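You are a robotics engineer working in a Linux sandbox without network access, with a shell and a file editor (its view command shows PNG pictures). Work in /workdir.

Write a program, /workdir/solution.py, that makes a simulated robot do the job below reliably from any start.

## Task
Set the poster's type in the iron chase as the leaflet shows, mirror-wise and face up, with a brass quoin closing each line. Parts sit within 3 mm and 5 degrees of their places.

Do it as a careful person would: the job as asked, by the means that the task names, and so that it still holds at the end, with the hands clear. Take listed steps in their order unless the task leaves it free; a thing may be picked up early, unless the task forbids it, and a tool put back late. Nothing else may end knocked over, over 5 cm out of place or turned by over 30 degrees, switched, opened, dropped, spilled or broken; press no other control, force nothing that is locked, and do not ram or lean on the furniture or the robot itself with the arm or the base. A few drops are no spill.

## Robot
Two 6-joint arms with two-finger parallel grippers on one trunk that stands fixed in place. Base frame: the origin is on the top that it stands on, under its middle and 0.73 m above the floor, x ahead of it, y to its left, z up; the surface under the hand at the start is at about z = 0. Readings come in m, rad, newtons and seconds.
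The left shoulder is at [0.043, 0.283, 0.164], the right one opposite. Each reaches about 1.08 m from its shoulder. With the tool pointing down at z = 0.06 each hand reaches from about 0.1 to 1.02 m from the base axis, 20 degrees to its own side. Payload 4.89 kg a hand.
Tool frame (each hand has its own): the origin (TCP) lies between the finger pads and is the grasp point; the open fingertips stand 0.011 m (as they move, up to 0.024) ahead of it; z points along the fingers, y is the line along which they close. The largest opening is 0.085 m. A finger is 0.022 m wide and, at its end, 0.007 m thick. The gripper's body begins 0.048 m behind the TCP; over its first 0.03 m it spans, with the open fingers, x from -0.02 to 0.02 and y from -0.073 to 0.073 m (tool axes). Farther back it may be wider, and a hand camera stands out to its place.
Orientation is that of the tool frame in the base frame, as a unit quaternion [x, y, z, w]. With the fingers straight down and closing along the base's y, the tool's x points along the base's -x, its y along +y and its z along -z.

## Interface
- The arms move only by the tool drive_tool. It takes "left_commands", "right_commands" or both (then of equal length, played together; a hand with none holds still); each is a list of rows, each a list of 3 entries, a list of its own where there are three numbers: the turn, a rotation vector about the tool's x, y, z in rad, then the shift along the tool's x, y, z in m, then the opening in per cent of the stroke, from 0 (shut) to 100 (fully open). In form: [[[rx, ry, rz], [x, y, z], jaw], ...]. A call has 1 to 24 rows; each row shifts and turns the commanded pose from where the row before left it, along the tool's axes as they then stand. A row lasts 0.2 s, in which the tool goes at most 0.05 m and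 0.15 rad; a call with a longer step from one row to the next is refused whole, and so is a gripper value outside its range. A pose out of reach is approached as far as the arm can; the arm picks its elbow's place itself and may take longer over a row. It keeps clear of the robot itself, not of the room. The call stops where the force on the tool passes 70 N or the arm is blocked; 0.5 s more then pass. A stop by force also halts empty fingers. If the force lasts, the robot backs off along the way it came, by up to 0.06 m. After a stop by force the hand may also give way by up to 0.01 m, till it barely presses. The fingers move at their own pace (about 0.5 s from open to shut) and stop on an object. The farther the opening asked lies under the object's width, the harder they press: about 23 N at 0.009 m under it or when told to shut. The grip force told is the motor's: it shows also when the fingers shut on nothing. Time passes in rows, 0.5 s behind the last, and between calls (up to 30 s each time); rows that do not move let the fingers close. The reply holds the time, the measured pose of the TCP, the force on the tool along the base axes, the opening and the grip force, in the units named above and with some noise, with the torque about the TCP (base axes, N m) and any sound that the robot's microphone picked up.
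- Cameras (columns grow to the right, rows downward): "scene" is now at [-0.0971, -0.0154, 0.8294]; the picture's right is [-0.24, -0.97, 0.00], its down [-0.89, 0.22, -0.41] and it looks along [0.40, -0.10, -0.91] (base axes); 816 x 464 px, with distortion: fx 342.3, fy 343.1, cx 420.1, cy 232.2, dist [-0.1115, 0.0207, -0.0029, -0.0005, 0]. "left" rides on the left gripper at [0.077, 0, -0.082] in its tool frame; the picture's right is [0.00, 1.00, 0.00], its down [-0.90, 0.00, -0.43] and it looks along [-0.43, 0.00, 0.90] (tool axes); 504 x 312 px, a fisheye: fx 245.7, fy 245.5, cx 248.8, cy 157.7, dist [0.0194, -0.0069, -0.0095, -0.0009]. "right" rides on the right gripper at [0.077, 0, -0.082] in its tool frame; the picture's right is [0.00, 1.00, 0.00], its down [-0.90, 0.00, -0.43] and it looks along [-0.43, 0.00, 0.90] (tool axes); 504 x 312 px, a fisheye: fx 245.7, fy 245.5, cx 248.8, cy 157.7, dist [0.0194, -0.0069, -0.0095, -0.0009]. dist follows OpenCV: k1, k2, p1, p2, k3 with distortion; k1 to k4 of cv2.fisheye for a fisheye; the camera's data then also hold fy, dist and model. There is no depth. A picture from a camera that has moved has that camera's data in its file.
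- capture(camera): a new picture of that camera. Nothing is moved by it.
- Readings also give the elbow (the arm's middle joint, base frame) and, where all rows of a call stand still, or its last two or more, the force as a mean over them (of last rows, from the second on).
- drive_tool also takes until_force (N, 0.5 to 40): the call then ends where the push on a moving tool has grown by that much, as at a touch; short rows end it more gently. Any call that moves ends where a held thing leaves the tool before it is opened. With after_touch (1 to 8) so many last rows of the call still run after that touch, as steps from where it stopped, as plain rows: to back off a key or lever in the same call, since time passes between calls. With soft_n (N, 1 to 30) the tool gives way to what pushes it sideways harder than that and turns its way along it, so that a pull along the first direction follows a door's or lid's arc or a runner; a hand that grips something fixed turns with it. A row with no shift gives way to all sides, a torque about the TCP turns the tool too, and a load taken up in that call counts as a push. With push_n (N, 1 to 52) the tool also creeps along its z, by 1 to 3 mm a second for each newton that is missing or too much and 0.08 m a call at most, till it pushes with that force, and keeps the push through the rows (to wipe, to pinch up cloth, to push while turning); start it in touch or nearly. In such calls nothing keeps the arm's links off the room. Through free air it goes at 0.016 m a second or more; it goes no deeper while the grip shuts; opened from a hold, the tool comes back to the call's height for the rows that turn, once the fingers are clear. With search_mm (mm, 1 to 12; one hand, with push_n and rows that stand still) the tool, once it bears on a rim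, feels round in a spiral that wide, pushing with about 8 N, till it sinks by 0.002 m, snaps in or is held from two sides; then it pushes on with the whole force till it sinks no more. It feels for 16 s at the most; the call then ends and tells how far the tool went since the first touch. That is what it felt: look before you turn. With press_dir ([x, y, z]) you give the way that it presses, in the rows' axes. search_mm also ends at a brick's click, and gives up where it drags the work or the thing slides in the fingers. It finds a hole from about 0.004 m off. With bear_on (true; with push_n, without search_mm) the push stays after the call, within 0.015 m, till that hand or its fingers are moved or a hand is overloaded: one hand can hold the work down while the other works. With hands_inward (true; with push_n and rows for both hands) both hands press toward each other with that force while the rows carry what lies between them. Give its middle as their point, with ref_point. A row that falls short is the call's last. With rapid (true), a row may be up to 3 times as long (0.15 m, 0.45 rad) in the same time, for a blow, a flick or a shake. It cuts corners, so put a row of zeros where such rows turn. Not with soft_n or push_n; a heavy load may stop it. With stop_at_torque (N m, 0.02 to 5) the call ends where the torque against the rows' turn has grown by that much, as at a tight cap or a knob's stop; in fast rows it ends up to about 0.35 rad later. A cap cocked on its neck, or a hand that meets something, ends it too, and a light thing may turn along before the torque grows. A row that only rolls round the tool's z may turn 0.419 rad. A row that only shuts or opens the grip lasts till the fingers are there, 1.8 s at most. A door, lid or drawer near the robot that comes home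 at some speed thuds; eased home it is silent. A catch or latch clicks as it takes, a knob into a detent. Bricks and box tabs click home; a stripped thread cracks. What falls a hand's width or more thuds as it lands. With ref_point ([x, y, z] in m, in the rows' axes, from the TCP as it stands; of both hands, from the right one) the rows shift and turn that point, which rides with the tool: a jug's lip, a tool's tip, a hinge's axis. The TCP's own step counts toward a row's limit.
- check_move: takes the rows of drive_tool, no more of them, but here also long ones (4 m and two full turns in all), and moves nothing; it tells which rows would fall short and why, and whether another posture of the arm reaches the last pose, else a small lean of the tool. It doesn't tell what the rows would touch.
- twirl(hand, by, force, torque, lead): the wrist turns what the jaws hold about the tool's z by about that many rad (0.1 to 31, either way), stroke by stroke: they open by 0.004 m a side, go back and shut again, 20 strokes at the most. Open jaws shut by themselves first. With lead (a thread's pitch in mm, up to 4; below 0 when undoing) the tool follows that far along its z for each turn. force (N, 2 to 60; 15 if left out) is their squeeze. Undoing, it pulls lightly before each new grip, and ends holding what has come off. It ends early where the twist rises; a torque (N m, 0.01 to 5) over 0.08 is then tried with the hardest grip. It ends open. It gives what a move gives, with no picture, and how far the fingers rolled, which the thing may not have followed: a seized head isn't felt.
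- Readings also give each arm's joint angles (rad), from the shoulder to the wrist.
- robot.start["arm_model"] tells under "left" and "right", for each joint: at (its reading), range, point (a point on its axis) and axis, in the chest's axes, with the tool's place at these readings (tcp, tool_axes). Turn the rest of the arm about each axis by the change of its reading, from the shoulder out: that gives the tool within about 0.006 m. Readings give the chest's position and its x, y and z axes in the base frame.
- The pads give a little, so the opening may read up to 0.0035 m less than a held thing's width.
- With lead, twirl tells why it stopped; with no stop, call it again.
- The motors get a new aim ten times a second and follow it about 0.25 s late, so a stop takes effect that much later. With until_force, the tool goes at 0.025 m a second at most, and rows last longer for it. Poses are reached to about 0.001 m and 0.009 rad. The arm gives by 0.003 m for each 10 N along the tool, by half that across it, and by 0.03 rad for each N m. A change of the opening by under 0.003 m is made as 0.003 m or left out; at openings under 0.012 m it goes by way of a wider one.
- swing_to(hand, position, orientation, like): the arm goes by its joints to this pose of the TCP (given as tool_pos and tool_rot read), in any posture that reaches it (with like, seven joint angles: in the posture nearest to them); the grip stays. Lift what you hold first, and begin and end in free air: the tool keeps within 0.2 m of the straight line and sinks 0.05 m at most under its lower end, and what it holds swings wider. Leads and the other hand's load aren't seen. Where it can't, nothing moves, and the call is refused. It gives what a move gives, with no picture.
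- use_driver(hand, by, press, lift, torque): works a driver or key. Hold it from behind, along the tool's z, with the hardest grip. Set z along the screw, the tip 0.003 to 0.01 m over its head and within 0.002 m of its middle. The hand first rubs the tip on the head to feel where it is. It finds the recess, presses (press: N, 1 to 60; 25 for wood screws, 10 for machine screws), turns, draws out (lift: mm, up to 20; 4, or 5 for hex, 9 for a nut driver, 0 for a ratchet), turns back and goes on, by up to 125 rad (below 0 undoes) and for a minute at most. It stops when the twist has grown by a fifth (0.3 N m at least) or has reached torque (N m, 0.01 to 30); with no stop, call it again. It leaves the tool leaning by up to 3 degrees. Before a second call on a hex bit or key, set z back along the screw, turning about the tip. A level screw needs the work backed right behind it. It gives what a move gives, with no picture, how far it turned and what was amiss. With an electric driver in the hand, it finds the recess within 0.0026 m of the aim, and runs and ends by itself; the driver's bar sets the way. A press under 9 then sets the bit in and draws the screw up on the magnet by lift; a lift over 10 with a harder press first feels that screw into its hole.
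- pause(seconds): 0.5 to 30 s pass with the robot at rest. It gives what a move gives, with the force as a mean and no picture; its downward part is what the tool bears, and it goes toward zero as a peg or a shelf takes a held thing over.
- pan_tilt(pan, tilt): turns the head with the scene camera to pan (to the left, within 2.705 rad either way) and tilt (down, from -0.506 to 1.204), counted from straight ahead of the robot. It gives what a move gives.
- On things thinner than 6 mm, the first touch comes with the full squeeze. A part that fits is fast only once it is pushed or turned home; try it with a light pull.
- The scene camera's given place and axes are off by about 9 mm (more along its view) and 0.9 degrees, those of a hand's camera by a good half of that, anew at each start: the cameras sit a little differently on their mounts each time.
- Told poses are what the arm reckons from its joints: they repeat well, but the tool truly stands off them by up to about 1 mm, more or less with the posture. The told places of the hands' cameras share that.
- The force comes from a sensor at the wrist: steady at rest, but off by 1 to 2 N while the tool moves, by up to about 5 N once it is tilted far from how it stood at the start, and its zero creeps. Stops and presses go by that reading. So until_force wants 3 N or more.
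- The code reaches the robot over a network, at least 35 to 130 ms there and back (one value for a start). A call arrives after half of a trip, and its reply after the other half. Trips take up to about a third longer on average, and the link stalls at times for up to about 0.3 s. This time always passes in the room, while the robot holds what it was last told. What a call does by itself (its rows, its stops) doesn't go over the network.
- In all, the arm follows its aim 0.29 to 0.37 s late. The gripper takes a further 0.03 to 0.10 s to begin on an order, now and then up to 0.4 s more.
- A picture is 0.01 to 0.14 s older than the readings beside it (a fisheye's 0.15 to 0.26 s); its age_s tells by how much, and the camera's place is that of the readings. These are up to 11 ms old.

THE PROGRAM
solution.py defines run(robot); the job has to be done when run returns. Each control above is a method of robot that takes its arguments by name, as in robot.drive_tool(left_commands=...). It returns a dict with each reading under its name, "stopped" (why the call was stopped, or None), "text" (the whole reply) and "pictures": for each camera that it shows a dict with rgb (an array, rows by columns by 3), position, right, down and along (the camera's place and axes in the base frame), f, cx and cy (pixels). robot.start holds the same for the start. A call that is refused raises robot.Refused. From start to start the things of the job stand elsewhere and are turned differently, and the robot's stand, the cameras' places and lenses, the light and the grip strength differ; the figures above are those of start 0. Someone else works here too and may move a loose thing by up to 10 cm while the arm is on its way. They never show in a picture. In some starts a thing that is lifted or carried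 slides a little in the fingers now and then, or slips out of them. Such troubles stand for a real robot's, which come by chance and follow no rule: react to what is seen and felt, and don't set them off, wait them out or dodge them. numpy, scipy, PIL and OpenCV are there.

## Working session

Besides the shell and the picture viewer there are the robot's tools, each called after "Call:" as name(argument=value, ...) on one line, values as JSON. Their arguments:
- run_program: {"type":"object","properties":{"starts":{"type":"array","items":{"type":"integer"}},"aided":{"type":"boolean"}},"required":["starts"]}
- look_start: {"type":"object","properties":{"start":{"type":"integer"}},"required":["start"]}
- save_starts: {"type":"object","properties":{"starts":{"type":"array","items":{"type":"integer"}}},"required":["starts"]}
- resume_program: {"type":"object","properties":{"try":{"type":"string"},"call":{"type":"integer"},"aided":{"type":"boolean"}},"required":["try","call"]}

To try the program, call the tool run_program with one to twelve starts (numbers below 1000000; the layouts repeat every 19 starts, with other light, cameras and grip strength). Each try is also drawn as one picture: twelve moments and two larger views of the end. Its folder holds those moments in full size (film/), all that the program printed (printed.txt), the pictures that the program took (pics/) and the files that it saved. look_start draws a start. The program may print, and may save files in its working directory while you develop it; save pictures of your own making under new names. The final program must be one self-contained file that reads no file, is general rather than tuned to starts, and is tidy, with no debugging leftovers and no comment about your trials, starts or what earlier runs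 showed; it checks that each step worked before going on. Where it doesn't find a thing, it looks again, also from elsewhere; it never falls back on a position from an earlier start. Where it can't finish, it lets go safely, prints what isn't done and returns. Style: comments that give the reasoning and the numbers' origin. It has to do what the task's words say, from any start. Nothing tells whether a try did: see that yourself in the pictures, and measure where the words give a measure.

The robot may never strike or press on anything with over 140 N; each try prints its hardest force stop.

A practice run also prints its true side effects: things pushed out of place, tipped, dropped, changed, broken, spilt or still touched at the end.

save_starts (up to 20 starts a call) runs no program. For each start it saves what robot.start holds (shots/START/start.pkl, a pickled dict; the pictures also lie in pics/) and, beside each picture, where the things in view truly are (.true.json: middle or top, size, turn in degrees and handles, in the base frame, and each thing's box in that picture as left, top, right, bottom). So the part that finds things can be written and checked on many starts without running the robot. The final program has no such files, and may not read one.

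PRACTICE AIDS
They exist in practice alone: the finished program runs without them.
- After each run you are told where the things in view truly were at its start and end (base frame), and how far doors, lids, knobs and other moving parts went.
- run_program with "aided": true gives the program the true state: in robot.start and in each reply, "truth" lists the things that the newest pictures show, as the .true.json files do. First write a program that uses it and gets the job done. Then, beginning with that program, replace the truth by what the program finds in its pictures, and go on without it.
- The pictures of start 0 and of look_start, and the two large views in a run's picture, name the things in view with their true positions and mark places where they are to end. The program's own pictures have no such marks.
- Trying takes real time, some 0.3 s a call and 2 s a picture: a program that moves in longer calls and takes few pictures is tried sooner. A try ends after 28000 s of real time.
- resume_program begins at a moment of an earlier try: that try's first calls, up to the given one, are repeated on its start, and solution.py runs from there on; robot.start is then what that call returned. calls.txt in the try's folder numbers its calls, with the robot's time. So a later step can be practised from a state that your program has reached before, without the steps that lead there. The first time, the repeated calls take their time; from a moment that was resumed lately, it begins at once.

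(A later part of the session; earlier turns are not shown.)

```bash
cd /workdir && cat src/50_parts.py
```

```text
# ---------------------------------------------------------------------------------------------------------------
# Seeing: the parts
# ---------------------------------------------------------------------------------------------------------------

def arc(x, y, radius, first, last):
    return [(x + radius * np.cos(a), y + radius * np.sin(a)) for a in np.radians(np.linspace(first, last, 7))]


# The middle lines of the letters as they lie on the blocks (so mirrored), in mm. Strokes are 5.7 mm wide and are
# cut off square 2 mm inside a block's sides and 2.5 mm inside its ends.
STROKES = dict(
    R=[[(8.65, -22), (8.65, 22)], [(14, 15.65), *arc(0.5, 6.5, 9.15, 90, 270), (8.65, -2.65)], [(-1, -4), (-9.6, -22)]],
    O=[[*arc(0, 6.5, 9.15, 0, 180), *arc(0, -6.5, 9.15, 180, 360), (9.15, 6.5)]],
    D=[[(8.4, -22), (8.4, 22)], [(14, 15.65), *arc(0, 7.25, 8.4, 90, 180), *arc(0, -7.25, 8.4, 180, 270), (14, -15.65)]],
    A=[[(-10.1, -22), (-0.4, 22)], [(10.1, -22), (0.4, 22)], [(-6, -7.95), (6, -7.95)]],
    E=[[(7.15, -22), (7.15, 22)], [(-14, 15.65), (14, 15.65)], [(-14, -15.65), (14, -15.65)], [(-3.5, 0), (7, 0)]],
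    L=[[(7.65, -22), (7.65, 22)], [(-14, -15.65), (14, -15.65)]],
    I=[[(0, -22), (0, 22)]],
    T=[[(0, -22), (0, 15)], [(-14, 15.65), (14, 15.65)]],
    U=[[(10.15, 22), *arc(0, -5.5, 10.15, 360, 180), (-10.15, 22)]])
PLAIN_HEIGHT = dict(space=19 * MM, quoin=20 * MM)  # the parts without a letter
INK_STEP = 0.25 * MM
BLUR_PX = 1.1  # how far the cameras smear colour
GOOD_MATCH = 0.85


@cache
def ink_map(kind):
    """1 where the face is inked, on a 64 mm square round the part's middle."""
    points = grid((-0.032, 0.032), (-0.032, 0.032), INK_STEP)[..., :2]
    ink = np.zeros(points.shape[:2], bool)
    for line in STROKES.get(kind, ()):
        line = np.array(line) * MM
        ink |= segment_distance(points[:, :, None], line[:-1], line[1:]).min(axis=-1) < 2.85 * MM
    ink &= box_distance(points, (WIDTH[kind] / 2 - 2 * MM, PART_LENGTH / 2 - 2.5 * MM)) < 0
    return cv2.GaussianBlur(ink.astype(np.float32), (0, 0), 1.5)


def half_size(kind):
    return np.array([WIDTH[kind], PART_LENGTH, PLAIN_HEIGHT.get(kind, FACE_Z)]) / 2


@cache
def faces(kind):
    """The outward normals and the offsets of the planes that bound a part's body."""
    x, y, _ = half_size(kind)
    planes = [(0, 0, 1, PLAIN_HEIGHT.get(kind, BODY_Z)), (0, 0, -1, 0)]
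    for way in (-1, 1):
        planes += [(way, 0, 0, x), (0, way, 0, y)]
        if kind == "quoin":
            planes += [(way, 0, -TAPER / TAPER_HEIGHT, x - TAPER), (0, way, -TAPER / TAPER_HEIGHT, y - TAPER)]
    planes = np.float32(planes)
    return planes[:, :3], planes[:, 3]


def on_rails(chase, points):
    x, y, _ = np.moveaxis(np.abs(inner(chase, points)), -1, 0)
    return (x < CHASE_HALF[0]) & (y < CHASE_HALF[1]) & ((x > CHANNEL_HALF[0]) | (np.abs(y - LINE_Y[0]) > CHANNEL_HALF[1]))


def on_plate(chase, points, margin):
    return box_distance(inner(chase, points)[..., :2] - PLATE_MIDDLE, PLATE_HALF) < margin


@dataclass(eq=False)
class Part:
    kind: str
    pose: np.ndarray
    match: float = 0.0  # how well the picture that showed it agreed with this, up to 1
    detail: float = 0.0  # how many pixels of that picture lay on its face
    rivals: tuple = ()  # other letters that agreed nearly as well

    def middle(self):
        return outer(self.pose, half_size(self.kind)[2] * UP)

    def corners(self):
        return outer(self.pose, np.array(list(product((-1, 1), (-1, 1), (0, 2)))) * half_size(self.kind))

    def distance(self, points):
        half = half_size(self.kind)
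        return box_distance(inner(self.pose, points) - half[2] * UP, half)

    def upright(self):
        """Whether it stands face up on the table."""
        return self.pose[2, 2] > 0.999 and abs(self.pose[2, 3]) < 1 * MM

    def sits_as(self, other, length=3 * MM, angle=np.radians(5)):
        flips = (0, np.pi) if self.kind in SAME_BOTH_WAYS else (0,)
        return any(close_to(self.pose @ turn(z=flip), other.pose, length, angle) for flip in flips)


def part_around(kind, middle, rotation):
    return Part(kind, shift(*middle) @ rotation @ shift(z=-half_size(kind)[2]))


class Patch:
    """A small square of a view round a point, seen straight on, in which parts are drawn and compared.

    The chase and the known parts are drawn into it beforehand: they may hide some of a part, and a neighbour must
    not pull a fit toward itself.
    """

    def __init__(self, view, middle, step, half, known=(), chase=None):
        sight = middle - view.eye
        self.frame = shift(*middle)
        self.frame[:3, :3] = Rotation.align_vectors([sight], [UP])[0].as_matrix()
        self.view, self.step, self.half = view, step, half
        self.points = outer(self.frame, grid((-half, half), (-half, half), step))
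        self.rays = np.float32(self.points - view.eye)
        pixel = np.linalg.norm(sight) / view.lens["f"]
        self.blur = np.hypot(BLUR_PX * pixel / step, 0.6)
        self.warmth = view.sample(cv2.GaussianBlur(view.warmth, (0, 0), 0.6 * step / pixel), self.points)
        self.backdrop, self.depth = np.zeros_like(self.warmth), np.full_like(self.warmth, 9)  # depth: in ray lengths
        if chase is not None:
            depth = (RAIL_Z - view.eye[2]) / self.rays[..., 2]
            at_rails = view.eye + self.rays * depth[..., None]
            self.depth = np.where(on_rails(chase, at_rails), np.float32(depth), self.depth)
            self.backdrop = self.warmth * on_plate(chase, at_rails, 2 * MM)
        for part in sorted(known, key=lambda part: np.linalg.norm(part.middle() - view.eye)):
            if segment_distance(part.middle(), view.eye, middle + sight) < 1.4 * half + 0.03:
                self.backdrop, self.depth = self.explain(part)[0], np.minimum(self.depth, self.cast(part)[1])

    def cast(self, part):
        """How much of each cell the part's x side, y side, z side and ink fill, and the part's depth there."""
        normals, offsets = faces(part.kind)
        eye, rays = np.float32(inner(part.pose, self.view.eye)), np.float32(part.pose[:3, :3].T) @ self.rays.reshape(-1, 3).T
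        heights = normals @ eye - offsets
        # A ray is inside once it is through all faces that look toward the eye, and till it meets any other.
        lengths = np.abs(heights)[:, None] / np.maximum(-np.sign(heights)[:, None] * normals @ rays, 1e-6)
        lengths, rays = lengths.reshape(-1, *self.depth.shape), rays.reshape(-1, *self.depth.shape)
        axes = np.abs(normals).argmax(axis=1)
        enters = np.array([lengths[(heights > 0) & (axes == axis)].max(axis=0, initial=-9) for axis in range(3)])
        enter, leave = enters.max(axis=0), lengths[heights <= 0].min(axis=0)
        sharpness = np.float32(0.3 * np.linalg.norm(eye) / self.step)  # edges are a cell wide, so fits see slopes
        sides = np.clip(1 + (enters - enter) * 2 * sharpness, 0, 1)
        body = np.clip(0.5 + (leave - enter) * sharpness, 0, 1) * (enter < self.depth)
        to_face = (np.float32(FACE_Z) - eye[2]) / rays[2]
        face = (eye[:2, None, None] + rays[:2] * to_face + np.float32(0.032)) / INK_STEP - 0.5
        ink = cv2.remap(ink_map(part.kind), face[1], face[0], cv2.INTER_LINEAR) * ((to_face < self.depth) & (eye[2] > FACE_Z))
        return cv2.merge([*(sides * (body * (1 - ink) / sides.sum(axis=0))), ink]), np.where(body > 0.5, enter, np.float32(9))

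    def draw(self, part):
        return cv2.GaussianBlur(self.cast(part)[0], (0, 0), self.blur)

    def explain(self, part):
        """The backdrop with the part on it, and the part's layers. The light sets a face's warmth, so that is fitted."""
        layers = self.draw(part)
        behind = self.backdrop * (1 - layers.sum(axis=2))
        columns = layers.reshape(-1, 4)
        shades = np.linalg.solve(columns.T @ columns + np.eye(4), columns.T @ (self.warmth - behind).ravel())
        brightest = max(0, shades[np.argmax(shades * columns.sum(axis=0))])
        shades = np.clip(shades, [0.2 * brightest] * 3 + [0], [np.inf] * 3 + [0.3 * brightest])
        return behind + layers @ np.float32(shades), layers

    def match(self, part):
        drawn, layers = self.explain(part)
        near = cv2.dilate(layers.sum(axis=2), np.ones((5, 5))) > 0.05
        return 1 - np.mean((drawn - self.warmth)[near] ** 2) / (np.var(self.warmth[near]) + 1) if near.any() else 0.0

    def gains(self, part, small):
        """How much misfit the part, as drawn in the middle of a smaller patch, would take away at each shift."""
        layers = small.draw(part)
        # Of the three sides in view, those that face upward get the most light.
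        light = 0.6 + 0.4 * np.maximum(0, np.sign(inner(part.pose, self.view.eye) - UP * half_size(part.kind)) * part.pose[2, :3])
        drawn = layers @ np.float32([*light, 0.1])
        covered = cv2.matchTemplate(self.backdrop * (2 * self.warmth - self.backdrop), layers.sum(axis=2), cv2.TM_CCORR)
        return cv2.matchTemplate(self.warmth, drawn, cv2.TM_CCORR) ** 2 / (drawn ** 2).sum() - covered

    def cells(self, points, small):
        """The shifts, as gains() counts them, that put the smaller patch's middle on these points."""
        eye, local = inner(self.frame, self.view.eye), inner(self.frame, points)
        across = local[..., :2] * eye[2] / (eye[2] - local[..., 2:])
        last = len(self.warmth) - len(small.warmth)
        return tuple(np.moveaxis(np.clip(np.rint(across / self.step + last / 2), 0, last).astype(int), -1, 0))

    def material(self, part):
        """What the part is made of. Neither ink nor a glint changes this hue, as both are grey."""
        weights = self.draw(part)[..., 2:].sum(axis=2) ** 6
        redness = self.view.sample(self.view.red - GREY_EXCESS * self.view.green, self.points)
        part.hue = hue = (weights * redness).sum() / ((weights * self.warmth).sum() + 1)
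        return "quoin" if hue < 0.39 else "space" if hue > 0.62 else "wood"


STANDING, SLIDING, FREE = [0, 1, 5], [2], [0, 1, 2, 3, 4, 5]  # of the shifts along x, y, z and the turns


def refine(patches, part, freedoms):
    """Moves the part till it agrees best with the patches (Gauss-Newton); returns the misfit that is left."""
    def moved(numbers):
        step = np.zeros(6)
        step[freedoms] = numbers
        centre = shift(z=half_size(part.kind)[2])
        return Part(part.kind, part.pose @ centre @ shift(*step[:3] * MM) @ turn(*step[3:] * 0.05) @ np.linalg.inv(centre))

    def misfit(trial):
        return np.concatenate([(patch.explain(trial)[0] - patch.warmth).ravel() for patch in patches])

    now = misfit(part)
    for _ in range(4 + 2 * len(freedoms)):
        slopes = np.array([misfit(moved(nudge)) - now for nudge in 0.3 * np.eye(len(freedoms))]).T / 0.3
        change = np.linalg.lstsq(slopes, -now, rcond=1e-3)[0]
        change /= max(1, np.abs(change).max() / 2)
        # Along the line of sight a part changes little, and the plain step falls short.
        trials = [moved(change * stretch) for stretch in (1, 2.5)]
        left, trial = min(((misfit(trial), trial) for trial in trials), key=lambda pair: pair[0] @ pair[0])
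        gain = 1 - (left @ left) / (now @ now + 1)
        if gain > 0:
            now, part.pose = left, trial.pose
        if gain < 0.004:
            break
    part.match = np.mean([patch.match(part) for patch in patches])
    return now @ now


def best_trials(views, trials, middles, known, chase, count):
    """Of some (kind, rotation) and middles, the parts that promise to explain the views best, each unlike the others."""
    centre = middles.mean(axis=0)
    half = 0.032 + np.abs(middles - centre).max()
    pairs = [(Patch(view, centre, 2 * MM, round(half / (2 * MM)) * 2 * MM, known, chase), Patch(view, centre, 2 * MM, 0.03))
             for view in views]
    cells, scored = [wide.cells(middles, small) for wide, small in pairs], []
    for kind, rotation in trials:
        part = part_around(kind, centre, rotation)
        gains = sum(wide.gains(part, small)[where] for (wide, small), where in zip(pairs, cells))
        scored.append((gains.max(), part_around(kind, middles[gains.argmax()], rotation)))
    best = []
    for _, part in sorted(scored, key=lambda entry: -entry[0]):
        if len(best) < count and not any(part.kind == other.kind and close_to(part.pose, other.pose, 1, 0.6) for other in best):
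            best.append(part)
    return best


def identify(view, spot, known, chase):
    """The upright part within 15 mm of a spot on the table that explains the picture best."""
    middles, rivals = spot + grid((-0.015, 0.015), (-0.015, 0.015), 1.5 * MM, FACE_Z / 2).reshape(-1, 3), []
    for kinds, count in ((STROKES, 5), (["quoin"], 1)):
        rivals += best_trials([view], [(kind, turn(z=yaw)) for kind in kinds for yaw in
                                       np.radians(np.arange(0, 180 if kind in SAME_BOTH_WAYS else 360, 10))],
                              middles, known, chase, count)
    fine = Patch(view, rivals[0].middle(), 1 * MM, 0.036, known, chase)
    for part in rivals:
        part.pose[2, 3] = 0
    misfits = [refine([fine], part, STANDING) for part in rivals]
    material = fine.material(rivals[int(np.argmin(misfits))])
    hue = rivals[int(np.argmin(misfits))].hue
    for i, part in enumerate(rivals):
        if (material == "wood") != (part.kind in STROKES):
            misfits[i], part.match = 2 * misfits[i], part.match / 2
        elif material != "wood":
            part.kind = material
    best = rivals[int(np.argmin(misfits))]
    best.hue = hue
    best.rivals = tuple(part.kind for part, misfit in zip(rivals, misfits) if misfit < 1.3 * min(misfits) and part is not best)
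    best.lead = sorted(misfits)[1] / min(misfits)
    best.detail = cv2.contourArea(np.float32(view.project(best.corners()[[1, 3, 7, 5]])))
    return best


# The ways a part can lie: face up, on a side, on an end, face down.
RESTS = [np.eye(4), turn(y=np.pi / 2), turn(y=-np.pi / 2), turn(x=np.pi / 2), turn(x=-np.pi / 2), turn(y=np.pi)]


def locate_fallen(views, kind, point, known, chase):
    """A part that lies anyhow within 4 cm of a point, perhaps on other things; views from several sides tell how."""
    rests = RESTS[:1] + RESTS[3:4] if kind == "space" else RESTS  # the space is plain and as good as square
    trials = [(kind, turn(z=yaw) @ tilt @ rest) for rest in rests for yaw in np.radians(np.arange(0, 360, 15))
              for tilt in (np.eye(4), turn(x=0.45), turn(x=-0.45), turn(y=0.45), turn(y=-0.45))]
    for reach, some in ((0.045, trials[::35]), (0.012, trials)):
        middles = np.vstack([grid((-reach, reach), (-reach, reach), 3 * MM, z).reshape(-1, 3) for z in np.arange(9, 46, 4) * MM])
        rivals = best_trials(views, some, middles + point * (1, 1, 0), known, chase, 8)
        point = rivals[0].middle()
    patches = [Patch(view, point, 1.2 * MM, 0.042, known, chase) for view in views]
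    return min(rivals, key=lambda part: refine(patches, part, FREE))


def unexplained(view, known, chase, margin):
    """How much warm colour each pixel has that neither a known part nor the chase's plate accounts for."""
    warm = np.clip(view.warmth / (view.green + 10) - 0.2, 0, 0.4)
    plate = outer(chase, [(*PLATE_MIDDLE + PLATE_HALF * way, RAIL_Z) for way in product((-1, 0, 1), (-1, 1))])
    for corners in [plate] + [part.corners() for part in known]:
        outline = cv2.convexHull(np.rint(view.project(corners)).astype(np.int32))
        cv2.polylines(cv2.fillConvexPoly(warm, outline, 0), [outline], True, 0, 2 * margin)
    return warm


def find_parts(view, spots, wanted, known, chase):
    """The parts that stand at the wanted ones of the spots (a 4 mm grid on the table), beside the known ones."""
    pixels, wanted, parts = view.project(spots + 0.012 * UP), wanted.copy(), []
    for _ in range(30):
        warm = read_at(unexplained(view, [*known, *parts], chase, 2), pixels)
        promise = cv2.GaussianBlur(warm * wanted, (0, 0), 2.5) * wanted
        if promise.max() < 0.06:  # an upright letter gives 0.15 or more
            break
        spot = spots[np.unravel_index(promise.argmax(), promise.shape)]
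        wanted &= np.linalg.norm(spots - spot, axis=-1) > 0.012
        part = identify(view, spot, [*known, *parts], chase)
        if part.match < GOOD_MATCH and np.linalg.norm(part.pose[:3, 3] - spot) > 0.008:
            part = identify(view, part.pose[:3, 3], [*known, *parts], chase)
        parts.append(part)
    # The first of two neighbours was fitted while the second was not known.
    for i, part in enumerate(parts):
        if any(np.linalg.norm(part.middle() - later.middle()) < 0.07 for later in parts[i + 1:]):
            parts[i] = identify(view, part.pose[:3, 3], [*known, *parts[:i], *parts[i + 1:]], chase)
    return [part for part in parts if view.clear(part.corners()[1::2]).all()]
```

```bash
cd /workdir && cat src/60_eyes.py
```

```text
# ---------------------------------------------------------------------------------------------------------------
# Looking round, and keeping track of what lies where
# ---------------------------------------------------------------------------------------------------------------

CAMERA_IN_TOOL = np.array([0.077, 0.0, -0.082])
CLEAR_SIGHT = 0.25  # how far the middle of the picture above the fingers lies from the tool's z
SPOTS = grid((-0.1, 0.72), (-0.64, 0.64), 0.004)  # the table


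def near(point, radius):
    return np.linalg.norm((SPOTS - point)[..., :2], axis=-1) < radius


def strongest(values, where, blur):
    """The spot at which a map over the table is highest once blurred (by so many cells), and how high."""
    values = cv2.GaussianBlur(np.float32(values * where), (0, 0), blur) * where
    return SPOTS.reshape(-1, 3)[values.argmax()], values.max()


@dataclass
class Held:
    hand: str
    kind: str
    hold: np.ndarray  # the tool's pose in the part's frame
    span: float  # the part's width between the fingers
    for_setting: bool

    def at(self, tool):
        return Part(self.kind, tool @ np.linalg.inv(self.hold))


class Eyes:
    def __init__(self, bot):
        self.bot = bot
        self.mounts = {camera: np.zeros(6) for camera in (*HANDS, "scene")}
        self.chase, self.held = None, None
        self.loose, self.set = [], {}  # the set parts by their number in PLACES
        self.seen = np.zeros(SPOTS.shape[:2], bool)
        self.suspect = np.zeros(SPOTS.shape[:2])  # warm colour that no known part accounts for

    def screens(self, camera, postures=None):
        """Balls that stand for what hides the table from a camera; the guard's capsules less its 15 mm of margin."""
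        balls = [np.c_[np.linspace(a, b, 12), np.full(12, r)] for a, b, r in POST[:2]]
        balls.append(np.c_[np.linspace((-0.08, 0, 0.095), (0.05, 0, 0.095), 6), np.full(6, 0.032)])
        for hand in HANDS:
            arm = Skeleton(hand, (postures or {}).get(hand, self.bot.posture(hand)))
            centres, radii = arm.balls(arm.trunk + arm.limb + arm.wrist, count=8)
            balls.append(np.c_[centres[0], radii - 0.015])
            centres, radii = arm.balls([], HAND_BALLS[:8] if hand == camera else HAND_BALLS)
            balls.append(np.c_[centres[0], radii])
            if self.held and self.held.hand == hand:
                part = self.held.at(arm.tool[0])
                balls += [np.r_[part.middle() + y * part.pose[:3, 1], 0.02] for y in (-0.011, 0.011)]
        return np.vstack(balls)

    def picture(self, camera):
        if camera in HANDS:
            # A hand's picture is up to 0.26 s old, so the arm has to have stood still for that long.
            self.bot.reading = self.bot.robot.pause(seconds=0.5)
        picture = self.bot.robot.capture(camera=camera)["pictures"][camera]
        return View(picture, self.mounts[camera], self.screens(camera))

    def go_and_look(self, point, distance, hands=HANDS, yaw=None, slant=0.0):
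        """Takes a hand's picture of a point, from about the wished side and slant, or else the handiest one."""
        bot, options = self.bot, []
        sight = np.array([-np.sin(CLEAR_SIGHT), 0, np.cos(CLEAR_SIGHT)])
        for hand, this_yaw, this_slant in product(hands, np.radians(np.arange(0, 360, 22.5)), (0, 0.25, 0.5, 0.7)):
            pose = (shift(*point) @ turn(z=this_yaw) @ turn(y=CLEAR_SIGHT - this_slant) @ DOWN
                    @ shift(*-distance * sight - CAMERA_IN_TOOL))
            posture = posture_of(hand, pose)
            if posture is not None:
                effort = np.abs(posture - bot.posture(hand)) @ POSTURE_SCALE
                off_side = 0 if yaw is None else abs(wrap(this_yaw - yaw))
                options.append((2 * abs(this_slant - slant) + off_side + effort * (1 if yaw is None else 0.1), hand, pose))
        for _, hand, pose in sorted(options, key=lambda option: option[0]):
            park = bot.park_for(hand, [pose], 0.03)
            if park is None or bot.room(hand, park).gap(posture_of(hand, pose), TRAVEL_FLOOR)[0] < 0.005:
                continue
            screens = self.screens(hand, {hand: posture_of(hand, pose), HANDS[hand == "left"]: park})
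            round_it = point + 0.02 * np.array([(1, 0, 0), (-1, 0, 0), (0, 1, 0), (0, -1, 0)])
            if in_sight(outer(pose, CAMERA_IN_TOOL), round_it, screens).all():
                with suppress(NoWay):
                    bot.make_way(hand, park)
                    bot.travel(hand, pose)
                    return self.picture(hand)
        return None

    # --- the chase and the leaflet ---

    def get_bearings(self):
        """Finds the chase and the leaflet with the head's camera, then measures them and the cameras' errors."""
        bot = self.bot
        for pan, tilt in ((0.0, 1.15), (0.3, 1.0), (-0.3, 1.0), (0.0, 1.2)):
            bot.robot.pan_tilt(pan=pan, tilt=tilt)
            scene = self.picture("scene")
            leaflet, rough = find_leaflet(scene), find_chase(scene, grid((0.1, 0.55), (-0.4, 0.4), 0.012))
            if leaflet is not None and rough is not None:
                break
        else:
            raise Trouble("the chase or the leaflet is not to be seen")
        bot.leaflet, self.chase = leaflet, rough
        views = [view for hand in HANDS for view in self.calibrate(hand)]
        if close_to(rough, self.chase, 0.035, 0.1):  # any more is not the head camera's error: the chase was moved
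            correction = self.chase @ np.linalg.inv(rough)
            self.mounts["scene"] = np.r_[step_between(scene.told, correction @ scene.told)[::-1]]
            bot.leaflet = correction @ leaflet
        view = self.go_and_look(outer(bot.leaflet, (-0.02, 0, 0)), 0.36, yaw=0.0, slant=0.25)
        if view and (leaflet := find_leaflet(view)) is not None:
            bot.leaflet = leaflet
        for view in filter(None, (views[0], views[-1], view)):
            self.take_in(view)

    def calibrate(self, hand):
        """The told place of a hand's camera is off by up to a centimetre. Views of the chase from all round tell how."""
        toward = self.chase[:3, 3] - ARM_FOOT * MIRROR[hand]
        views, chases = [], []
        wishes = [(1.6, 0.5, 0.26), (0.0, 0.0, 0.3), (0.0, 0.5, 0.21), (-0.8, 0.0, 0.2), (-1.6, 0.25, 0.3),
                  (0.8, 0.25, 0.24), (-0.8, 0.5, 0.28), (0.4, 0.0, 0.25)]
        for side, slant, distance in 2 * wishes:
            view = self.go_and_look(outer(self.chase, RAIL_Z * UP), distance, [hand], np.arctan2(*toward[1::-1]) + side, slant)
            chase = view and find_chase(view, outer(self.chase, grid((-0.12, 0.12), (-0.12, 0.12), 0.012)))
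            if chase is not None:
                views.append(view)
                chases.append(align_chase(view, chase)[0])
            if len(views) >= 5:
                mount, chase, error = calibrate(views, chases)
                note("calibrated", hand, np.round(mount * 1e3, 1), xyy(chase), round(error, 2), len(views))
                # A sound fit leaves about 0.2 pixels, and every view agrees with it unless the chase was moved.
                if error < 0.5 and all(close_to(chase, alone, 0.02, 0.1) for alone in chases):
                    self.mounts[hand], self.chase = mount, chase
                    return views
                self.chase = chases[-1]
                del views[0], chases[0]
        raise Trouble(f"the {hand} camera's views of the chase do not agree")

    def follow_chase(self, view, hands):
        """Measures the chase anew in a close picture; if it is not there, looks for it from farther off.

        Returns the picture that showed it.
        """
        chase, support = align_chase(view, self.chase) if view else (None, 0)
        note("chase", view and xyy(np.linalg.inv(self.chase) @ chase), round(support, 2))
        looks = [(0.3, 0.0), (0.38, 0.25), (0.3, 0.5), (0.42, 0.0)]
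        while support < 0.5:
            if not looks:
                raise Trouble("the chase is not to be seen")
            distance, slant = looks.pop(0)
            view = self.go_and_look(outer(self.chase, RAIL_Z * UP), distance, hands, slant=slant)
            rough = view and find_chase(view, outer(self.chase, grid((-0.15, 0.15), (-0.15, 0.15), 0.012)))
            if rough is not None:
                chase, support = align_chase(view, rough)
                note("chase sought", xyy(chase), round(support, 2))
        for part in self.set.values():
            part.pose = chase @ np.linalg.inv(self.chase) @ part.pose
        self.chase = chase
        return view

    # --- single parts ---

    def slid(self, view):
        """How far the held part has slid down in the fingers."""
        taken = self.held.at(self.bot.pose(self.held.hand))
        patch = Patch(view, taken.middle(), 1 * MM, 0.04, self.known(), self.chase)
        trials = [Part(taken.kind, taken.pose @ shift(z=-down * MM)) for down in (-4, 0, 4, 8, 12, 16)]
        part = min(trials, key=lambda trial: refine([patch], trial, SLIDING))
        note("in hand", np.round(inner(taken.pose, part.pose[:3, 3]) / MM, 1), round(part.match, 2), truly(taken))
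        return -inner(taken.pose, part.pose[:3, 3])[2]

    def in_place(self, view, part):
        """Whether the picture shows this part in the chase, within the task's 3 mm and 5 degrees."""
        seen = replace(part)
        refine([Patch(view, part.middle(), 1 * MM, 0.03, self.known(), self.chase)], seen, STANDING)
        note("in place", part.kind, xyy(np.linalg.inv(part.pose) @ seen.pose), round(seen.match, 2), truly(part))
        return seen.match > 0.7 and seen.sits_as(part)

    # --- the loose parts ---

    def known(self):
        return [part for part in (*self.set.values(), *self.loose) if part.match >= GOOD_MATCH]

    def open_to(self, view):
        """The spots that a picture shows. Those behind the leaflet are not, and the blocks printed on it are none."""
        shown = view.clear(SPOTS + 0.012 * UP)
        rays = SPOTS[shown] + np.linspace(0, 0.8, 12)[:, None, None] * (view.eye - SPOTS[shown])
        shown[shown] = easel_distance(self.bot.leaflet, rays).min(axis=0) > 0.004
        return shown

    def survey(self, view, shown, margin):
        warm = unexplained(view, self.known(), self.chase, margin)
        self.suspect[shown] = view.sample(warm, SPOTS[shown] + 0.015 * UP)

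    def take_in(self, view):
        """Brings the list of loose parts up to date with what a hand's picture shows well; returns those it shows."""
        shown, offsets = self.open_to(view), SPOTS - view.eye
        # Letters are read safely up to 48 degrees from the vertical and 0.48 m away.
        shown &= (np.linalg.norm(offsets[..., :2], axis=-1) < 1.1 * view.eye[2]) & (np.linalg.norm(offsets, axis=-1) < 0.48)
        wanted = shown & (box_distance(inner(self.chase, SPOTS), CHASE_HALF) > 0.008)
        others = [part for part in self.known() if not part.upright()]
        others += [self.held.at(self.bot.pose(self.held.hand))] if self.held else []
        found = find_parts(view, SPOTS, wanted, others, self.chase)
        note("seen", [(p.kind, *xyy(p.pose), round(p.match, 2), round(p.lead, 2), round(p.hue, 2)) for p in found])
        # A part's whole face is in the picture where its middle lies 28 mm inside what is shown.
        core = cv2.erode(np.uint8(shown), cv2.getStructuringElement(cv2.MORPH_ELLIPSE, (15, 15))) > 0
        for old in [part for part in self.loose if part.upright()]:
            gaps = [np.linalg.norm(new.middle() - old.middle()) for new in found]
            if gaps and min(gaps) < 0.018:
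                new = found[int(np.argmin(gaps))]
                if min(gaps) < 0.005 and old.detail * old.match ** 8 > 1.3 * new.detail * new.match ** 8:
                    found[found.index(new)] = old
                self.loose.remove(old)
            elif core[near(old.middle(), 0.004)].any():
                self.loose.remove(old)
        self.loose += found
        self.seen |= shown
        self.survey(view, shown, 3)
        return found

    def look_at(self, point, distance, **wishes):
        view = self.go_and_look(point, distance, **wishes)
        return self.take_in(view) if view else []

    def examine(self, point, kinds):
        """Looks at a point from three sides for a part of these kinds that lies anyhow. Returns it, or None."""
        views = list(filter(None, (self.go_and_look(point * (1, 1, 0) + 0.015 * UP, 0.24, yaw=yaw, slant=0.7)
                                   for yaw in np.radians([120, 0, -120]))))
        if len(views) < 2:
            return None
        self.loose = [part for part in self.loose if np.linalg.norm((part.middle() - point)[:2]) > 0.02]
        for view in views:
            self.take_in(view)
        self.loose = [part for part in self.loose if np.linalg.norm((part.middle() - point)[:2]) > 0.02]
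        part = max((locate_fallen(views, kind, point, self.known(), self.chase) for kind in kinds), key=lambda part: part.match)
        note("examined", np.round(point, 3), part.kind, xyy(part.pose), np.round(part.middle() / MM), np.round(part.pose[2, :3], 2), round(part.match, 2), truly(part))
        if part.match < GOOD_MATCH or any(other.distance(part.middle()) < 0 for other in self.known()):
            return None
        if part.pose[2, 2] > 0.99 and abs(part.pose[2, 3]) < 3 * MM:
            part.pose = flat(*part.pose[:2, 3], yaw_of(part.pose))
        self.loose = [other for other in self.loose if other in self.known() or other.distance(part.middle()) > 0.015] + [part]
        self.suspect[near(part.middle(), 0.035)] = 0
        return part

    def find_again(self, kind, point):
        """Looks for a part that got away near a point. It may have tumbled, so one view is not trusted."""
        before = self.known()
        points = [part.middle() for part in self.look_at(point * (1, 1, 0), 0.3)
                  if all(np.linalg.norm(part.middle() - old.middle()) > 0.015 for old in before)]
        spot, strength = strongest(self.suspect, near(point, 0.15), 3)
        points = sorted(points + [spot] * int(strength > 0.03), key=lambda spot: np.linalg.norm(spot - point))
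        return next(filter(None, (self.examine(spot, [kind]) for spot in points[:2] + [point])), None)

    def missing(self, kinds):
        return list(Counter(kinds) - Counter(part.kind for part in self.loose if part.match >= GOOD_MATCH))

    def search(self, kinds):
        """Looks round till loose parts of these kinds are known.

        First where the head's camera sees something, next closely at what stays unexplained or may have been
        misread, and last wherever no hand has looked yet.
        """
        if not self.missing(kinds):
            return
        scene = self.picture("scene")
        self.survey(scene, self.open_to(scene), 6)
        self.seen[:] = False
        on_table = easel_distance(self.bot.leaflet, SPOTS) > 0
        to_view, to_examine, reread = on_table.copy(), on_table.copy(), []
        while missing := self.missing(kinds):
            new, new_strength = strongest(self.suspect, to_view, 3)
            odd, odd_strength = strongest(self.suspect, to_examine & self.seen, 3)
            unseen, unseen_share = strongest(1, on_table & to_view & ~self.seen, 8)
            counts = Counter(part.kind for part in self.known())
            doubtful = [part.middle() for part in self.loose
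                        if (set(part.rivals) & set(missing) or counts[part.kind] > ALL_KINDS.count(part.kind))
                        and all(np.linalg.norm(part.middle() - point) > 0.02 for point in reread)]
            note("search", missing, round(new_strength, 3), round(odd_strength, 3), len(doubtful), round(unseen_share, 2))
            if new_strength > 0.04:
                to_view &= ~near(new, 0.03)
                self.look_at(new, 0.28)
            elif doubtful:
                reread.append(doubtful[0])
                self.look_at(doubtful[0], 0.18)
            elif odd_strength > 0.06:
                to_examine &= ~near(odd, 0.04)
                self.examine(odd, missing)
            elif unseen_share > 0.4:
                to_view &= ~near(unseen, 0.06)
                self.look_at(unseen, 0.35)
            else:
                return
```

```bash
cd /workdir && cat src/70_job.py
```

```text
# ---------------------------------------------------------------------------------------------------------------
# Handling
# ---------------------------------------------------------------------------------------------------------------

FINGER_HALF_WIDTH, FINGER_THICKNESS = 11 * MM, 12 * MM
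TRAVEL_OPENING = PART_LENGTH + 12 * MM
HOVER = 45 * MM  # from here the hand's camera sees a part whole, in front of the fingers
SQUEEZE = 9 * MM  # asking for this much less than a part's width gives the full 23 N
DEPTH = RAIL_Z - BED_Z
STICK_OUT = 7 * MM  # how far a part stands out below the fingers: enough to enter its channel, yet a deep hold
ENTRY_TILT = 0.13  # puts one end of a part 5.5 mm lower than the other
ENTRY_SIDE, ENTRY_GAP = 2.5 * MM, 4.5 * MM  # room left to the wall and to the part before; twice what the eyes may err
PRESS_OPENING = 21 * MM  # puts a fingertip on each half of a quoin
DETOUR_COST = 3.0  # for putting a part down once on the way; costs are roughly metres of travel
MAX_LEAN = 0.9  # of a hand that puts something down; any more brings its camera or wrist to the table
ATTEMPTS = 8


def tip_length(opening):
    """How far the fingertips stand ahead of the TCP, as felt on the table."""
    return np.interp(opening / MM, (21, 30, 42, 51, 64, 85), (23.9, 23.2, 21.9, 20.6, 17.6, 10.8)) * MM


@dataclass(eq=False)
class Grip:
    pose: np.ndarray  # of the tool
    hold: np.ndarray  # the tool's pose in the part's frame, once the closing fingers have squared the part up
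    span: float
    opening: float
    cost: float = 0.0
    for_setting: bool = False


@dataclass
class Option:
    cost: float
    hand: str
    park: np.ndarray  # where the other arm waits
    part: Part
    grip: Grip


def setting_grips(part):
    """By its ends, so that the fingers stay over the rails, and 2 mm back from the side that meets the line."""
    if part.upright():
        back = min(0.0, WIDTH[part.kind] / 2 - FINGER_HALF_WIDTH - 2 * MM)
        for way, flip in product((0, np.pi), (0, np.pi) if part.kind in SAME_BOTH_WAYS else (0,)):
            hold = shift(back, 0, STICK_OUT) @ turn(z=way) @ DOWN @ shift(z=-tip_length(PART_LENGTH))
            yield Grip(part.pose @ turn(z=flip) @ hold, hold, PART_LENGTH, TRAVEL_OPENING, for_setting=True)


def entry_for(kind):
    """How far from its place, along the line and across it, and how tilted a part comes down to the channel."""
    return (-2 * MM, 0.0, 0.0) if kind == "quoin" else (-ENTRY_GAP, -ENTRY_SIDE, ENTRY_TILT)


def best_rest(kind, hold):
    """The best way (and how many more detours it means) to put a part down without the hand leaning too far."""
    detours = (0, 0, 0, 1, 1, 0) if kind == "space" else (0, 1, 1, 1, 1, 2)
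    leans = [np.arccos(np.clip(-(rest @ hold)[2, 2], -1, 1)) for rest in RESTS]
    level = [abs((rest @ hold)[2, 1]) < 0.5 for rest in RESTS]  # the fingers must close sideways
    best = min(range(len(RESTS)), key=lambda i: (leans[i] > MAX_LEAN or not level[i], detours[i], leans[i]))
    return RESTS[best], detours[best]


def moving_grips(part):
    """Grips that serve to take a part from a tight spot, or to turn a tumbled one by a quarter toward face up.

    The fingers close level, across any two faces that are nearly upright. The hand may lean, and come in askew.
    """
    half, middle, corners = half_size(part.kind), part.middle(), part.corners()
    for axis, way, skew in product(range(3), (-1, 1), (0, 0.26, -0.26)):
        normal = way * part.pose[:3, axis]
        if abs(normal[2]) > 0.6:
            continue
        facing = turn(z=np.arctan2(normal[1], normal[0]) - np.pi / 2 + skew)
        squared = np.eye(4)
        squared[:3, :3] = Rotation.align_vectors([facing[:3, 1]], [normal])[0].as_matrix() @ part.pose[:3, :3]
        gripped, span = part_around(part.kind, middle, squared), 2 * half[axis]
        opening = max(span + 12 * MM, np.ptp(corners @ facing[:3, 1]) + 8 * MM)
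        # The fingertips go to 5 mm above the part's lowest point, or less deep among things that are in the way.
        for lean, higher in product((0, 0.25, -0.25, 0.5, -0.5, 0.75, -0.75, 0.95), (0, 4 * MM, 8 * MM)):
            height = corners[:, 2].min() + 5 * MM + FINGER_HALF_WIDTH * abs(np.sin(lean)) + higher
            if height < corners[:, 2].max() - 5 * MM:
                pose = shift(*middle[:2], height) @ facing @ turn(y=lean) @ DOWN @ shift(z=-tip_length(span))
                hold = np.linalg.inv(gripped.pose) @ pose
                yield Grip(pose, hold, span, opening, DETOUR_COST * (1 + 2 * best_rest(part.kind, hold)[1])
                           + 2 * abs(lean) + 6 * abs(skew) + 300 * higher)


class Job:
    def __init__(self, robot):
        self.bot = Bot(robot)
        self.eyes = Eyes(self.bot)
        self.shunned = []  # (hand, pose) that did not work out
        self.failures = Counter()  # by the number of the place that was being filled
        self.to_inspect = False  # after trouble, the set type may have been knocked

    def open_places(self):
        return [number for number in range(len(PLACES)) if number not in self.eyes.set]

    # --- choosing ---

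    def low_gap(self, pose, opening, part):
        """The hand's least distance from the table, the chase and the other parts on its way down to a pose."""
        outside = opening / 2 + FINGER_THICKNESS
        fingers = [(x, side * y, tip_length(opening) - back, 0) for x, side, y, back in
                   product(np.linspace(-1, 1, 4) * FINGER_HALF_WIDTH, (-1, 1), (opening / 2, outside), (0, 0.01, 0.02, 0.035))]
        balls = np.vstack([fingers, HAND_BALLS[4:]])
        centres = outer(pose, balls[:, :3])
        gaps = [centres[:, 2], box_distance(inner(self.eyes.chase, centres), (*CHASE_HALF, RAIL_Z))]
        gaps += [other.distance(centres) for other in (*self.eyes.loose, *self.eyes.set.values())
                 if other is not part and np.linalg.norm(other.pose[:2, 3] - pose[:2, 3]) < 0.2]
        return (np.min(gaps, axis=0) - balls[:, 3]).min()

    def rate(self, hand, poses):
        """What it costs a hand to go through some poses (inf if it cannot), and where the other arm waits meanwhile."""
        for margin, cost in ((0.025, 0.0), (0.015, 0.7), (0.008, 2.0)):
            park = self.bot.park_for(hand, poses, margin)
            if park is not None:
                postures = [self.bot.posture(hand)] + [posture_of(hand, pose) for pose in poses]
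                cost += np.abs(np.diff(postures, axis=0)).sum(axis=0) @ POSTURE_SCALE
                cost += np.abs(park - self.bot.posture(HANDS[hand == "left"])) @ POSTURE_SCALE / 2
                cost += 5 * sum(h == hand and close_to(pose, shunned, 0.01, 0.1) for h, shunned in self.shunned for pose in poses)
                return cost, park
        return np.inf, None

    def best_option(self, part, grips, best=None):
        """The cheapest way to take a part, unless the one given is cheaper. A setting grip must reach its place, too."""
        place = next((PLACES[number][1] for number in self.open_places() if PLACES[number][0] == part.kind), PLACES[-1][1])
        place = self.eyes.chase @ place @ shift(z=DEPTH - STICK_OUT)
        for grip in sorted(grips, key=lambda grip: grip.cost):
            if best and grip.cost > best.cost:
                break
            gap = self.low_gap(grip.pose, grip.opening, part)
            poses = [grip.pose @ shift(z=-HOVER), grip.pose]
            if grip.for_setting:
                poses += [shift(z=HOVER) @ place @ grip.hold, place @ grip.hold]
            for hand in HANDS * int(gap > 2 * MM):
                cost, park = self.rate(hand, poses)
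                cost += grip.cost + 300 * max(0, 5 * MM - gap)
                if cost < (best.cost if best else np.inf):
                    best = Option(cost, hand, park, part, grip)
        return best

    def choose(self, kind):
        """The best way to a part of this kind: straight to the chase, by a detour, or else after moving a neighbour.

        A fallen part comes first, as it may lie in the way.
        """
        eyes, best = self.eyes, None
        eyes.search([kind])
        parts = [part for part in eyes.loose if part.kind == kind and part.match >= GOOD_MATCH]
        parts = [part for part in eyes.loose if not part.upright()][:1] or parts
        if not parts:
            raise Trouble(f"no {kind} is to be found")
        for grips, part in product((setting_grips, moving_grips), parts):
            best = self.best_option(part, grips(part), best)
        if best is None:
            for other in eyes.loose:
                if other not in parts and any(part.distance(other.middle()) < 0.06 for part in parts):
                    best = self.best_option(other, moving_grips(other), best)
        if best is None:
            eyes.loose = [part for part in eyes.loose if part not in parts]  # to be looked at afresh
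            raise Trouble(f"no hand can take the {kind}")
        return best

    def choose_clearing(self):
        """A free spot for the held part, best one from which it can be set: its pose there, and the other arm's park."""
        eyes, held = self.eyes, self.eyes.held
        rest, detours = best_rest(held.kind, held.hold)
        height = np.abs(rest[2, :3]) @ half_size(held.kind)
        spots = grid((0.1, 0.6), (-0.45, 0.45), 0.025, height).reshape(-1, 3)
        room = np.min([box_distance(inner(eyes.chase, spots), CHASE_HALF), easel_distance(self.bot.leaflet, spots) - 0.03,
                       *(part.distance(spots) for part in eyes.loose)], axis=0)
        spots, room = spots[room > 0.035], room[room > 0.035]
        merit = np.minimum(room, 0.1 if detours else 0.06) - 0.1 * np.linalg.norm(spots - (0.38, 0, 0), axis=1)
        best = (np.inf, None, None)
        for rank, spot in enumerate(spots[np.argsort(-merit)][:80]):
            for yaw in np.radians(np.arange(0, 360, 45)):
                part = part_around(held.kind, spot, turn(z=yaw) @ rest)
                pose = part.pose @ held.hold
                if self.low_gap(shift(z=5 * MM) @ pose, held.span + 12 * MM, part) > 4 * MM:
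                    cost, park = self.rate(held.hand, [pose @ shift(z=-HOVER), pose])
                    if cost < best[0]:
                        face_up = part_around(held.kind, (*spot[:2], half_size(held.kind)[2]), turn(z=yaw))
                        option = self.best_option(face_up, setting_grips(face_up))
                        best = min(best, (cost + (option.cost if option else 20), part, park), key=lambda entry: entry[0])
            if best[0] < 3 + rank / 8:
                break
        if best[1] is None:
            raise Trouble(f"there is no free spot for the {held.kind}")
        return best[1:]

    # --- doing ---

    def go(self, hand, park, pose):
        try:
            self.bot.make_way(hand, park)
            self.bot.travel(hand, pose)
        except NoWay:
            self.shunned.append((hand, pose))
            raise

    def holding(self):
        """Empty fingers close to 9 mm under a part's width; a block that hangs by its letter reads 5 mm under."""
        held = self.eyes.held
        return (held is not None and self.bot.opening[held.hand] < held.span
                and -6.5 * MM < self.bot.width(held.hand) - held.span < 3 * MM)

    def fetch(self, kind):
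        """Takes a part, right after a close look: it may have been moved, or misread from afar."""
        bot, eyes, shown = self.bot, self.eyes, []
        for _ in range(ATTEMPTS):
            option = self.choose(kind)
            hand, part, grip = option.hand, option.part, option.grip
            hover = grip.pose @ shift(z=-HOVER)
            seen_from_hover = part.upright() and grip.pose[2, 2] < -0.99
            note("option", part.kind, xyy(part.pose), hand, round(option.cost, 1), grip.for_setting, round(grip.cost, 2), round(grip.pose[2, 2], 2))
            bot.opening[hand] = grip.opening
            if not part.upright() or part in shown and (close_to(bot.aim[hand], hover, 0.015, 0.3) or not seen_from_hover):
                break
            if seen_from_hover:
                self.go(hand, option.park, hover)
                shown = eyes.take_in(eyes.picture(hand))
            else:
                shown = eyes.look_at(part.middle(), 0.18) + [part]
        else:
            raise Trouble(f"no {kind} is where it seemed to be")
        self.go(hand, option.park, hover)
        eyes.loose.remove(part)
        eyes.held = Held(hand, part.kind, grip.hold, grip.span, grip.for_setting)
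        if bot.feel(hand, grip.pose, 5 * MM, 8):
            self.shunned.append((hand, grip.pose))
            raise Trouble(f"the fingers met something on their way down to the {part.kind}")
        bot.set_fingers(hand, grip.span - SQUEEZE)
        if not self.holding():
            raise Trouble(f"the fingers closed to {bot.width(hand) / MM:.0f} mm on the {part.kind}")
        if bot.straight(hand, hover, 0.015) or not self.holding():
            raise Trouble(f"the {part.kind} did not come up with the hand")

    def release(self):
        bot, held = self.bot, self.eyes.held
        bot.set_fingers(held.hand, held.span + 11 * MM)
        self.eyes.held = None
        bot.straight(held.hand, bot.aim[held.hand] @ shift(z=-HOVER), 0.015)

    def put_down(self):
        """Lays the held part on a free spot of the table, as near to face up as the hand can turn it."""
        bot, eyes, held = self.bot, self.eyes, self.eyes.held
        for _ in range(ATTEMPTS):
            part, park = self.choose_clearing()
            pose = part.pose @ held.hold
            note("clearing", xyy(part.pose), np.round(part.pose[2, :3], 2), round(pose[2, 2], 2))
            self.go(held.hand, park, pose @ shift(z=-HOVER))
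            eyes.take_in(eyes.picture(held.hand))
            if all(other.distance(part.middle()) > 0.03 for other in eyes.loose):
                break
        # It may have slid down in the fingers by as much as they overlap it.
        if not bot.feel(held.hand, shift(z=6 * MM) @ pose, 4 * MM, 5):
            bot.feel(held.hand, shift(z=-6 * MM) @ pose, 1.5 * MM, 5)
        if not self.holding() or bot.pose(held.hand)[2, 3] > pose[2, 3] + 16 * MM:
            self.shunned.append((held.hand, pose))
            raise Trouble(f"the {held.kind} did not get down to the table")
        self.release()
        if part.upright():
            eyes.loose.append(replace(part, match=GOOD_MATCH))
        else:
            eyes.examine(part.middle(), [part.kind])

    def in_slot(self, held, place, side, x, y, z, tilt=0.0):
        """The tool's pose that has a held part so far off its place; y and the tilt count toward one wall."""
        return self.eyes.chase @ place @ shift(x, side * y, z) @ turn(x=-side * tilt) @ held.hold

    def bring_over(self, place, failures):
        """Brings the held part over its place, and makes sure of the chase and the hold there.

        Returns toward which of the channel's walls it is tilted (+1 or -1); after a failure, the other is preferred.
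        """
        bot, eyes, held = self.bot, self.eyes, self.eyes.held
        x, y, tilt = entry_for(held.kind)

        def entry(side, z):
            return self.in_slot(held, place, side, x, y, z, tilt)

        for _ in range(ATTEMPTS):
            ways = {side: self.rate(held.hand, [entry(side, HOVER), entry(side, DEPTH)]) for side in (1, -1)}
            side = min(ways, key=lambda side: ways[side][0] + 0.5 * (side == (-1) ** failures))
            if ways[side][1] is None:
                held.for_setting = False
                raise Trouble(f"the {held.hand} hand does not reach the {held.kind}'s place")
            self.go(held.hand, ways[side][1], entry(side, HOVER))
            view = eyes.picture(held.hand)
            # The entry copes with 4 mm. A picture that finds more every time is not believed; then touch decides.
            if not self.holding() or (abs(eyes.slid(view)) > 4 * MM and failures % 3 != 2):
                held.for_setting = False
                raise Trouble(f"the {held.kind} has slid in the fingers")
            eyes.follow_chase(view, [held.hand])
            if close_to(bot.aim[held.hand], entry(side, HOVER), 0.01, 0.2):
                return side
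        raise Trouble("the chase does not stay in one place")

    def insert(self, place, side):
        """Sets the held part by touch, as the channel leaves it only 1 mm of play. Tells whether it felt seated.

        A block's low end dips into the channel and finds the wall; levelled there, it goes in till the fingers are
        just above the rails, is pushed against the line and let go. A quoin's taper makes up for the eyes' error, so
        it goes in upright, closes the line and is pressed home with the fingertips.
        """
        bot, eyes, held = self.bot, self.eyes, self.eyes.held

        def feel(*goal, step=1 * MM, force=TOUCH_N):
            """Returns whether there was a touch, and the part's x, y and z as in_slot counts them."""
            touched = bot.feel(held.hand, self.in_slot(held, place, side, *goal), step, force)
            where = inner(eyes.chase @ place, held.at(bot.pose(held.hand)).pose[:3, 3]) * (1, side, 1)
            note("  feel", np.round(np.array(goal[:3]) / MM, 1), touched, np.round(where / MM, 1), np.round(bot.reading[held.hand + "_wrist_force"], 1))
            demand(eyes.held is None or self.holding(), "has left the fingers")
            return touched, where

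        def demand(condition, complaint):
            if not condition:
                held.for_setting &= self.failures.total() % 2 == 0  # every other time, it is taken afresh
                raise Trouble(f"the {held.kind} {complaint}")

        (x, y, tilt), inside = entry_for(held.kind), DEPTH - STICK_OUT + 1.5 * MM
        demand(not feel(x, y, DEPTH + 12 * MM if held.kind == "quoin" else DEPTH + 5 * MM, tilt, step=4 * MM)[0], "met something above its place")
        if held.kind == "quoin":
            z = feel(x, y, DEPTH - 3 * MM, step=2 * MM, force=6)[1][2]
            demand(z < DEPTH - 1 * MM, "does not go into its gap")
        else:
            z = feel(x, y, DEPTH - 0.5 * MM, tilt, step=2 * MM)[1][2]
            demand(z < DEPTH + 2.5 * MM, "does not dip into the channel")
            touched, where = feel(x, 4 * MM, z, tilt)
            demand(touched, "does not meet the channel's wall")
            y = where[1] - 0.3 * MM
            z = feel(x, y, inside, step=1.5 * MM, force=6)[1][2]
            demand(z < DEPTH - 1.5 * MM, "does not go into the channel")
        touched, where = feel(6 * MM, y, z, force=5)
        demand(touched and where[0] > -4 * MM, "does not meet the line where it should end")
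        if held.kind != "quoin":
            self.release()
            return True
        feel(where[0] - 0.3 * MM, y, inside, force=6)
        self.release()
        bot.set_fingers(held.hand, PRESS_OPENING)
        top = PLAIN_HEIGHT["quoin"] - STICK_OUT + tip_length(PRESS_OPENING) - tip_length(PART_LENGTH)
        feel(0, 0, top + 7 * MM, step=4 * MM)
        touched, where = feel(0, 0, top - 5 * MM, step=1.5 * MM, force=12)
        bot.opening[held.hand] = TRAVEL_OPENING
        bot.straight(held.hand, self.in_slot(held, place, side, 0, 0, HOVER), 0.015)
        return touched and abs(where[2] - top) < 2.5 * MM

    def confirm(self, number, view):
        """Counts a part as set if the picture shows it so, or else three from other sides. Raises Trouble if not."""
        eyes, (kind, place) = self.eyes, PLACES[number]
        part = Part(kind, eyes.chase @ place, 1.0)
        eyes.set.pop(number, None)
        if not (view and eyes.in_place(view, part)):
            found = eyes.find_again(kind, part.middle())
            if not (found and found.sits_as(part)):
                # There is no room to put it back unless the rest of its line comes out as well.
                eyes.loose += [eyes.set.pop(later) for later in sorted(eyes.set, reverse=True)
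                               if later > number and PLACES[later][1][1, 3] == place[1, 3]]
                raise Trouble(f"the {kind} is not in its place")
            eyes.loose.remove(found)
        eyes.set[number] = part

    def inspect(self):
        eyes = self.eyes
        view = eyes.follow_chase(eyes.go_and_look(outer(eyes.chase, RAIL_Z * UP), 0.24), HANDS)
        for number in sorted(eyes.set):
            self.confirm(number, view)
        self.to_inspect = False

    def get_clear(self):
        """After trouble: takes the hands up from among the parts, and looks for a part that got away."""
        bot, eyes = self.bot, self.eyes
        lost = None if self.holding() else eyes.held
        if lost:
            eyes.held = None
            bot.set_fingers(lost.hand, max(bot.width(lost.hand), lost.span + 11 * MM))
        for hand in HANDS:
            low = TRAVEL_FLOOR + 0.025 - bot.aim[hand][2, 3]
            if low > 5 * MM:
                bot.straight(hand, bot.aim[hand] @ shift(z=-low), 0.01)
        if lost:
            eyes.find_again(lost.kind, lost.at(bot.aim[lost.hand]).middle())

    def fill(self, number):
        eyes, (kind, place) = self.eyes, PLACES[number]
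        for _ in range(3 * ATTEMPTS):
            if eyes.held and eyes.held.for_setting and eyes.held.kind == kind:
                hand = eyes.held.hand
                seated = self.insert(place, self.bring_over(place, self.failures[number]))
                view = eyes.follow_chase(eyes.picture(hand), HANDS)
                return self.confirm(number, view if seated else None)
            if eyes.held:
                self.put_down()
            if self.to_inspect and all(part.upright() for part in eyes.loose):
                self.inspect()
            self.fetch(kind)
        raise Trouble(f"the {kind} cannot be taken by its ends")

    def do(self):
        bot, eyes = self.bot, self.eyes
        for hand in HANDS:  # the hands start about as high as the leaflet's top
            bot.opening[hand] = TRAVEL_OPENING
            bot.straight(hand, shift(z=0.06) @ bot.aim[hand])
            bot.travel(hand, PARKS[0])
        eyes.get_bearings()
        eyes.search(ALL_KINDS)
        while True:
            number = min(self.open_places(), default=None)
            try:
                self.get_clear()
                if number is None:
                    return self.inspect()
                note("=====", PLACES[number][0])
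                self.fill(number)
            except Trouble as trouble:
                self.failures[number] += 1
                if self.failures[number] == ATTEMPTS:
                    raise
                self.to_inspect = bool(eyes.set)
                print(f"Trying again: {trouble}.")

    def finish(self):
        with suppress(Trouble):
            self.get_clear()
            if self.eyes.held:
                self.put_down()
        for hand in HANDS:
            with suppress(Trouble):
                self.bot.travel(hand, PARKS[0])


def run(robot):
    job = Job(robot)
    try:
        job.do()
    except (Trouble, robot.Refused) as trouble:
        print(f"Giving up: {trouble}.")
    job.finish()
    print(f"{len(job.eyes.set)} of {len(PLACES)} parts are set.")
```

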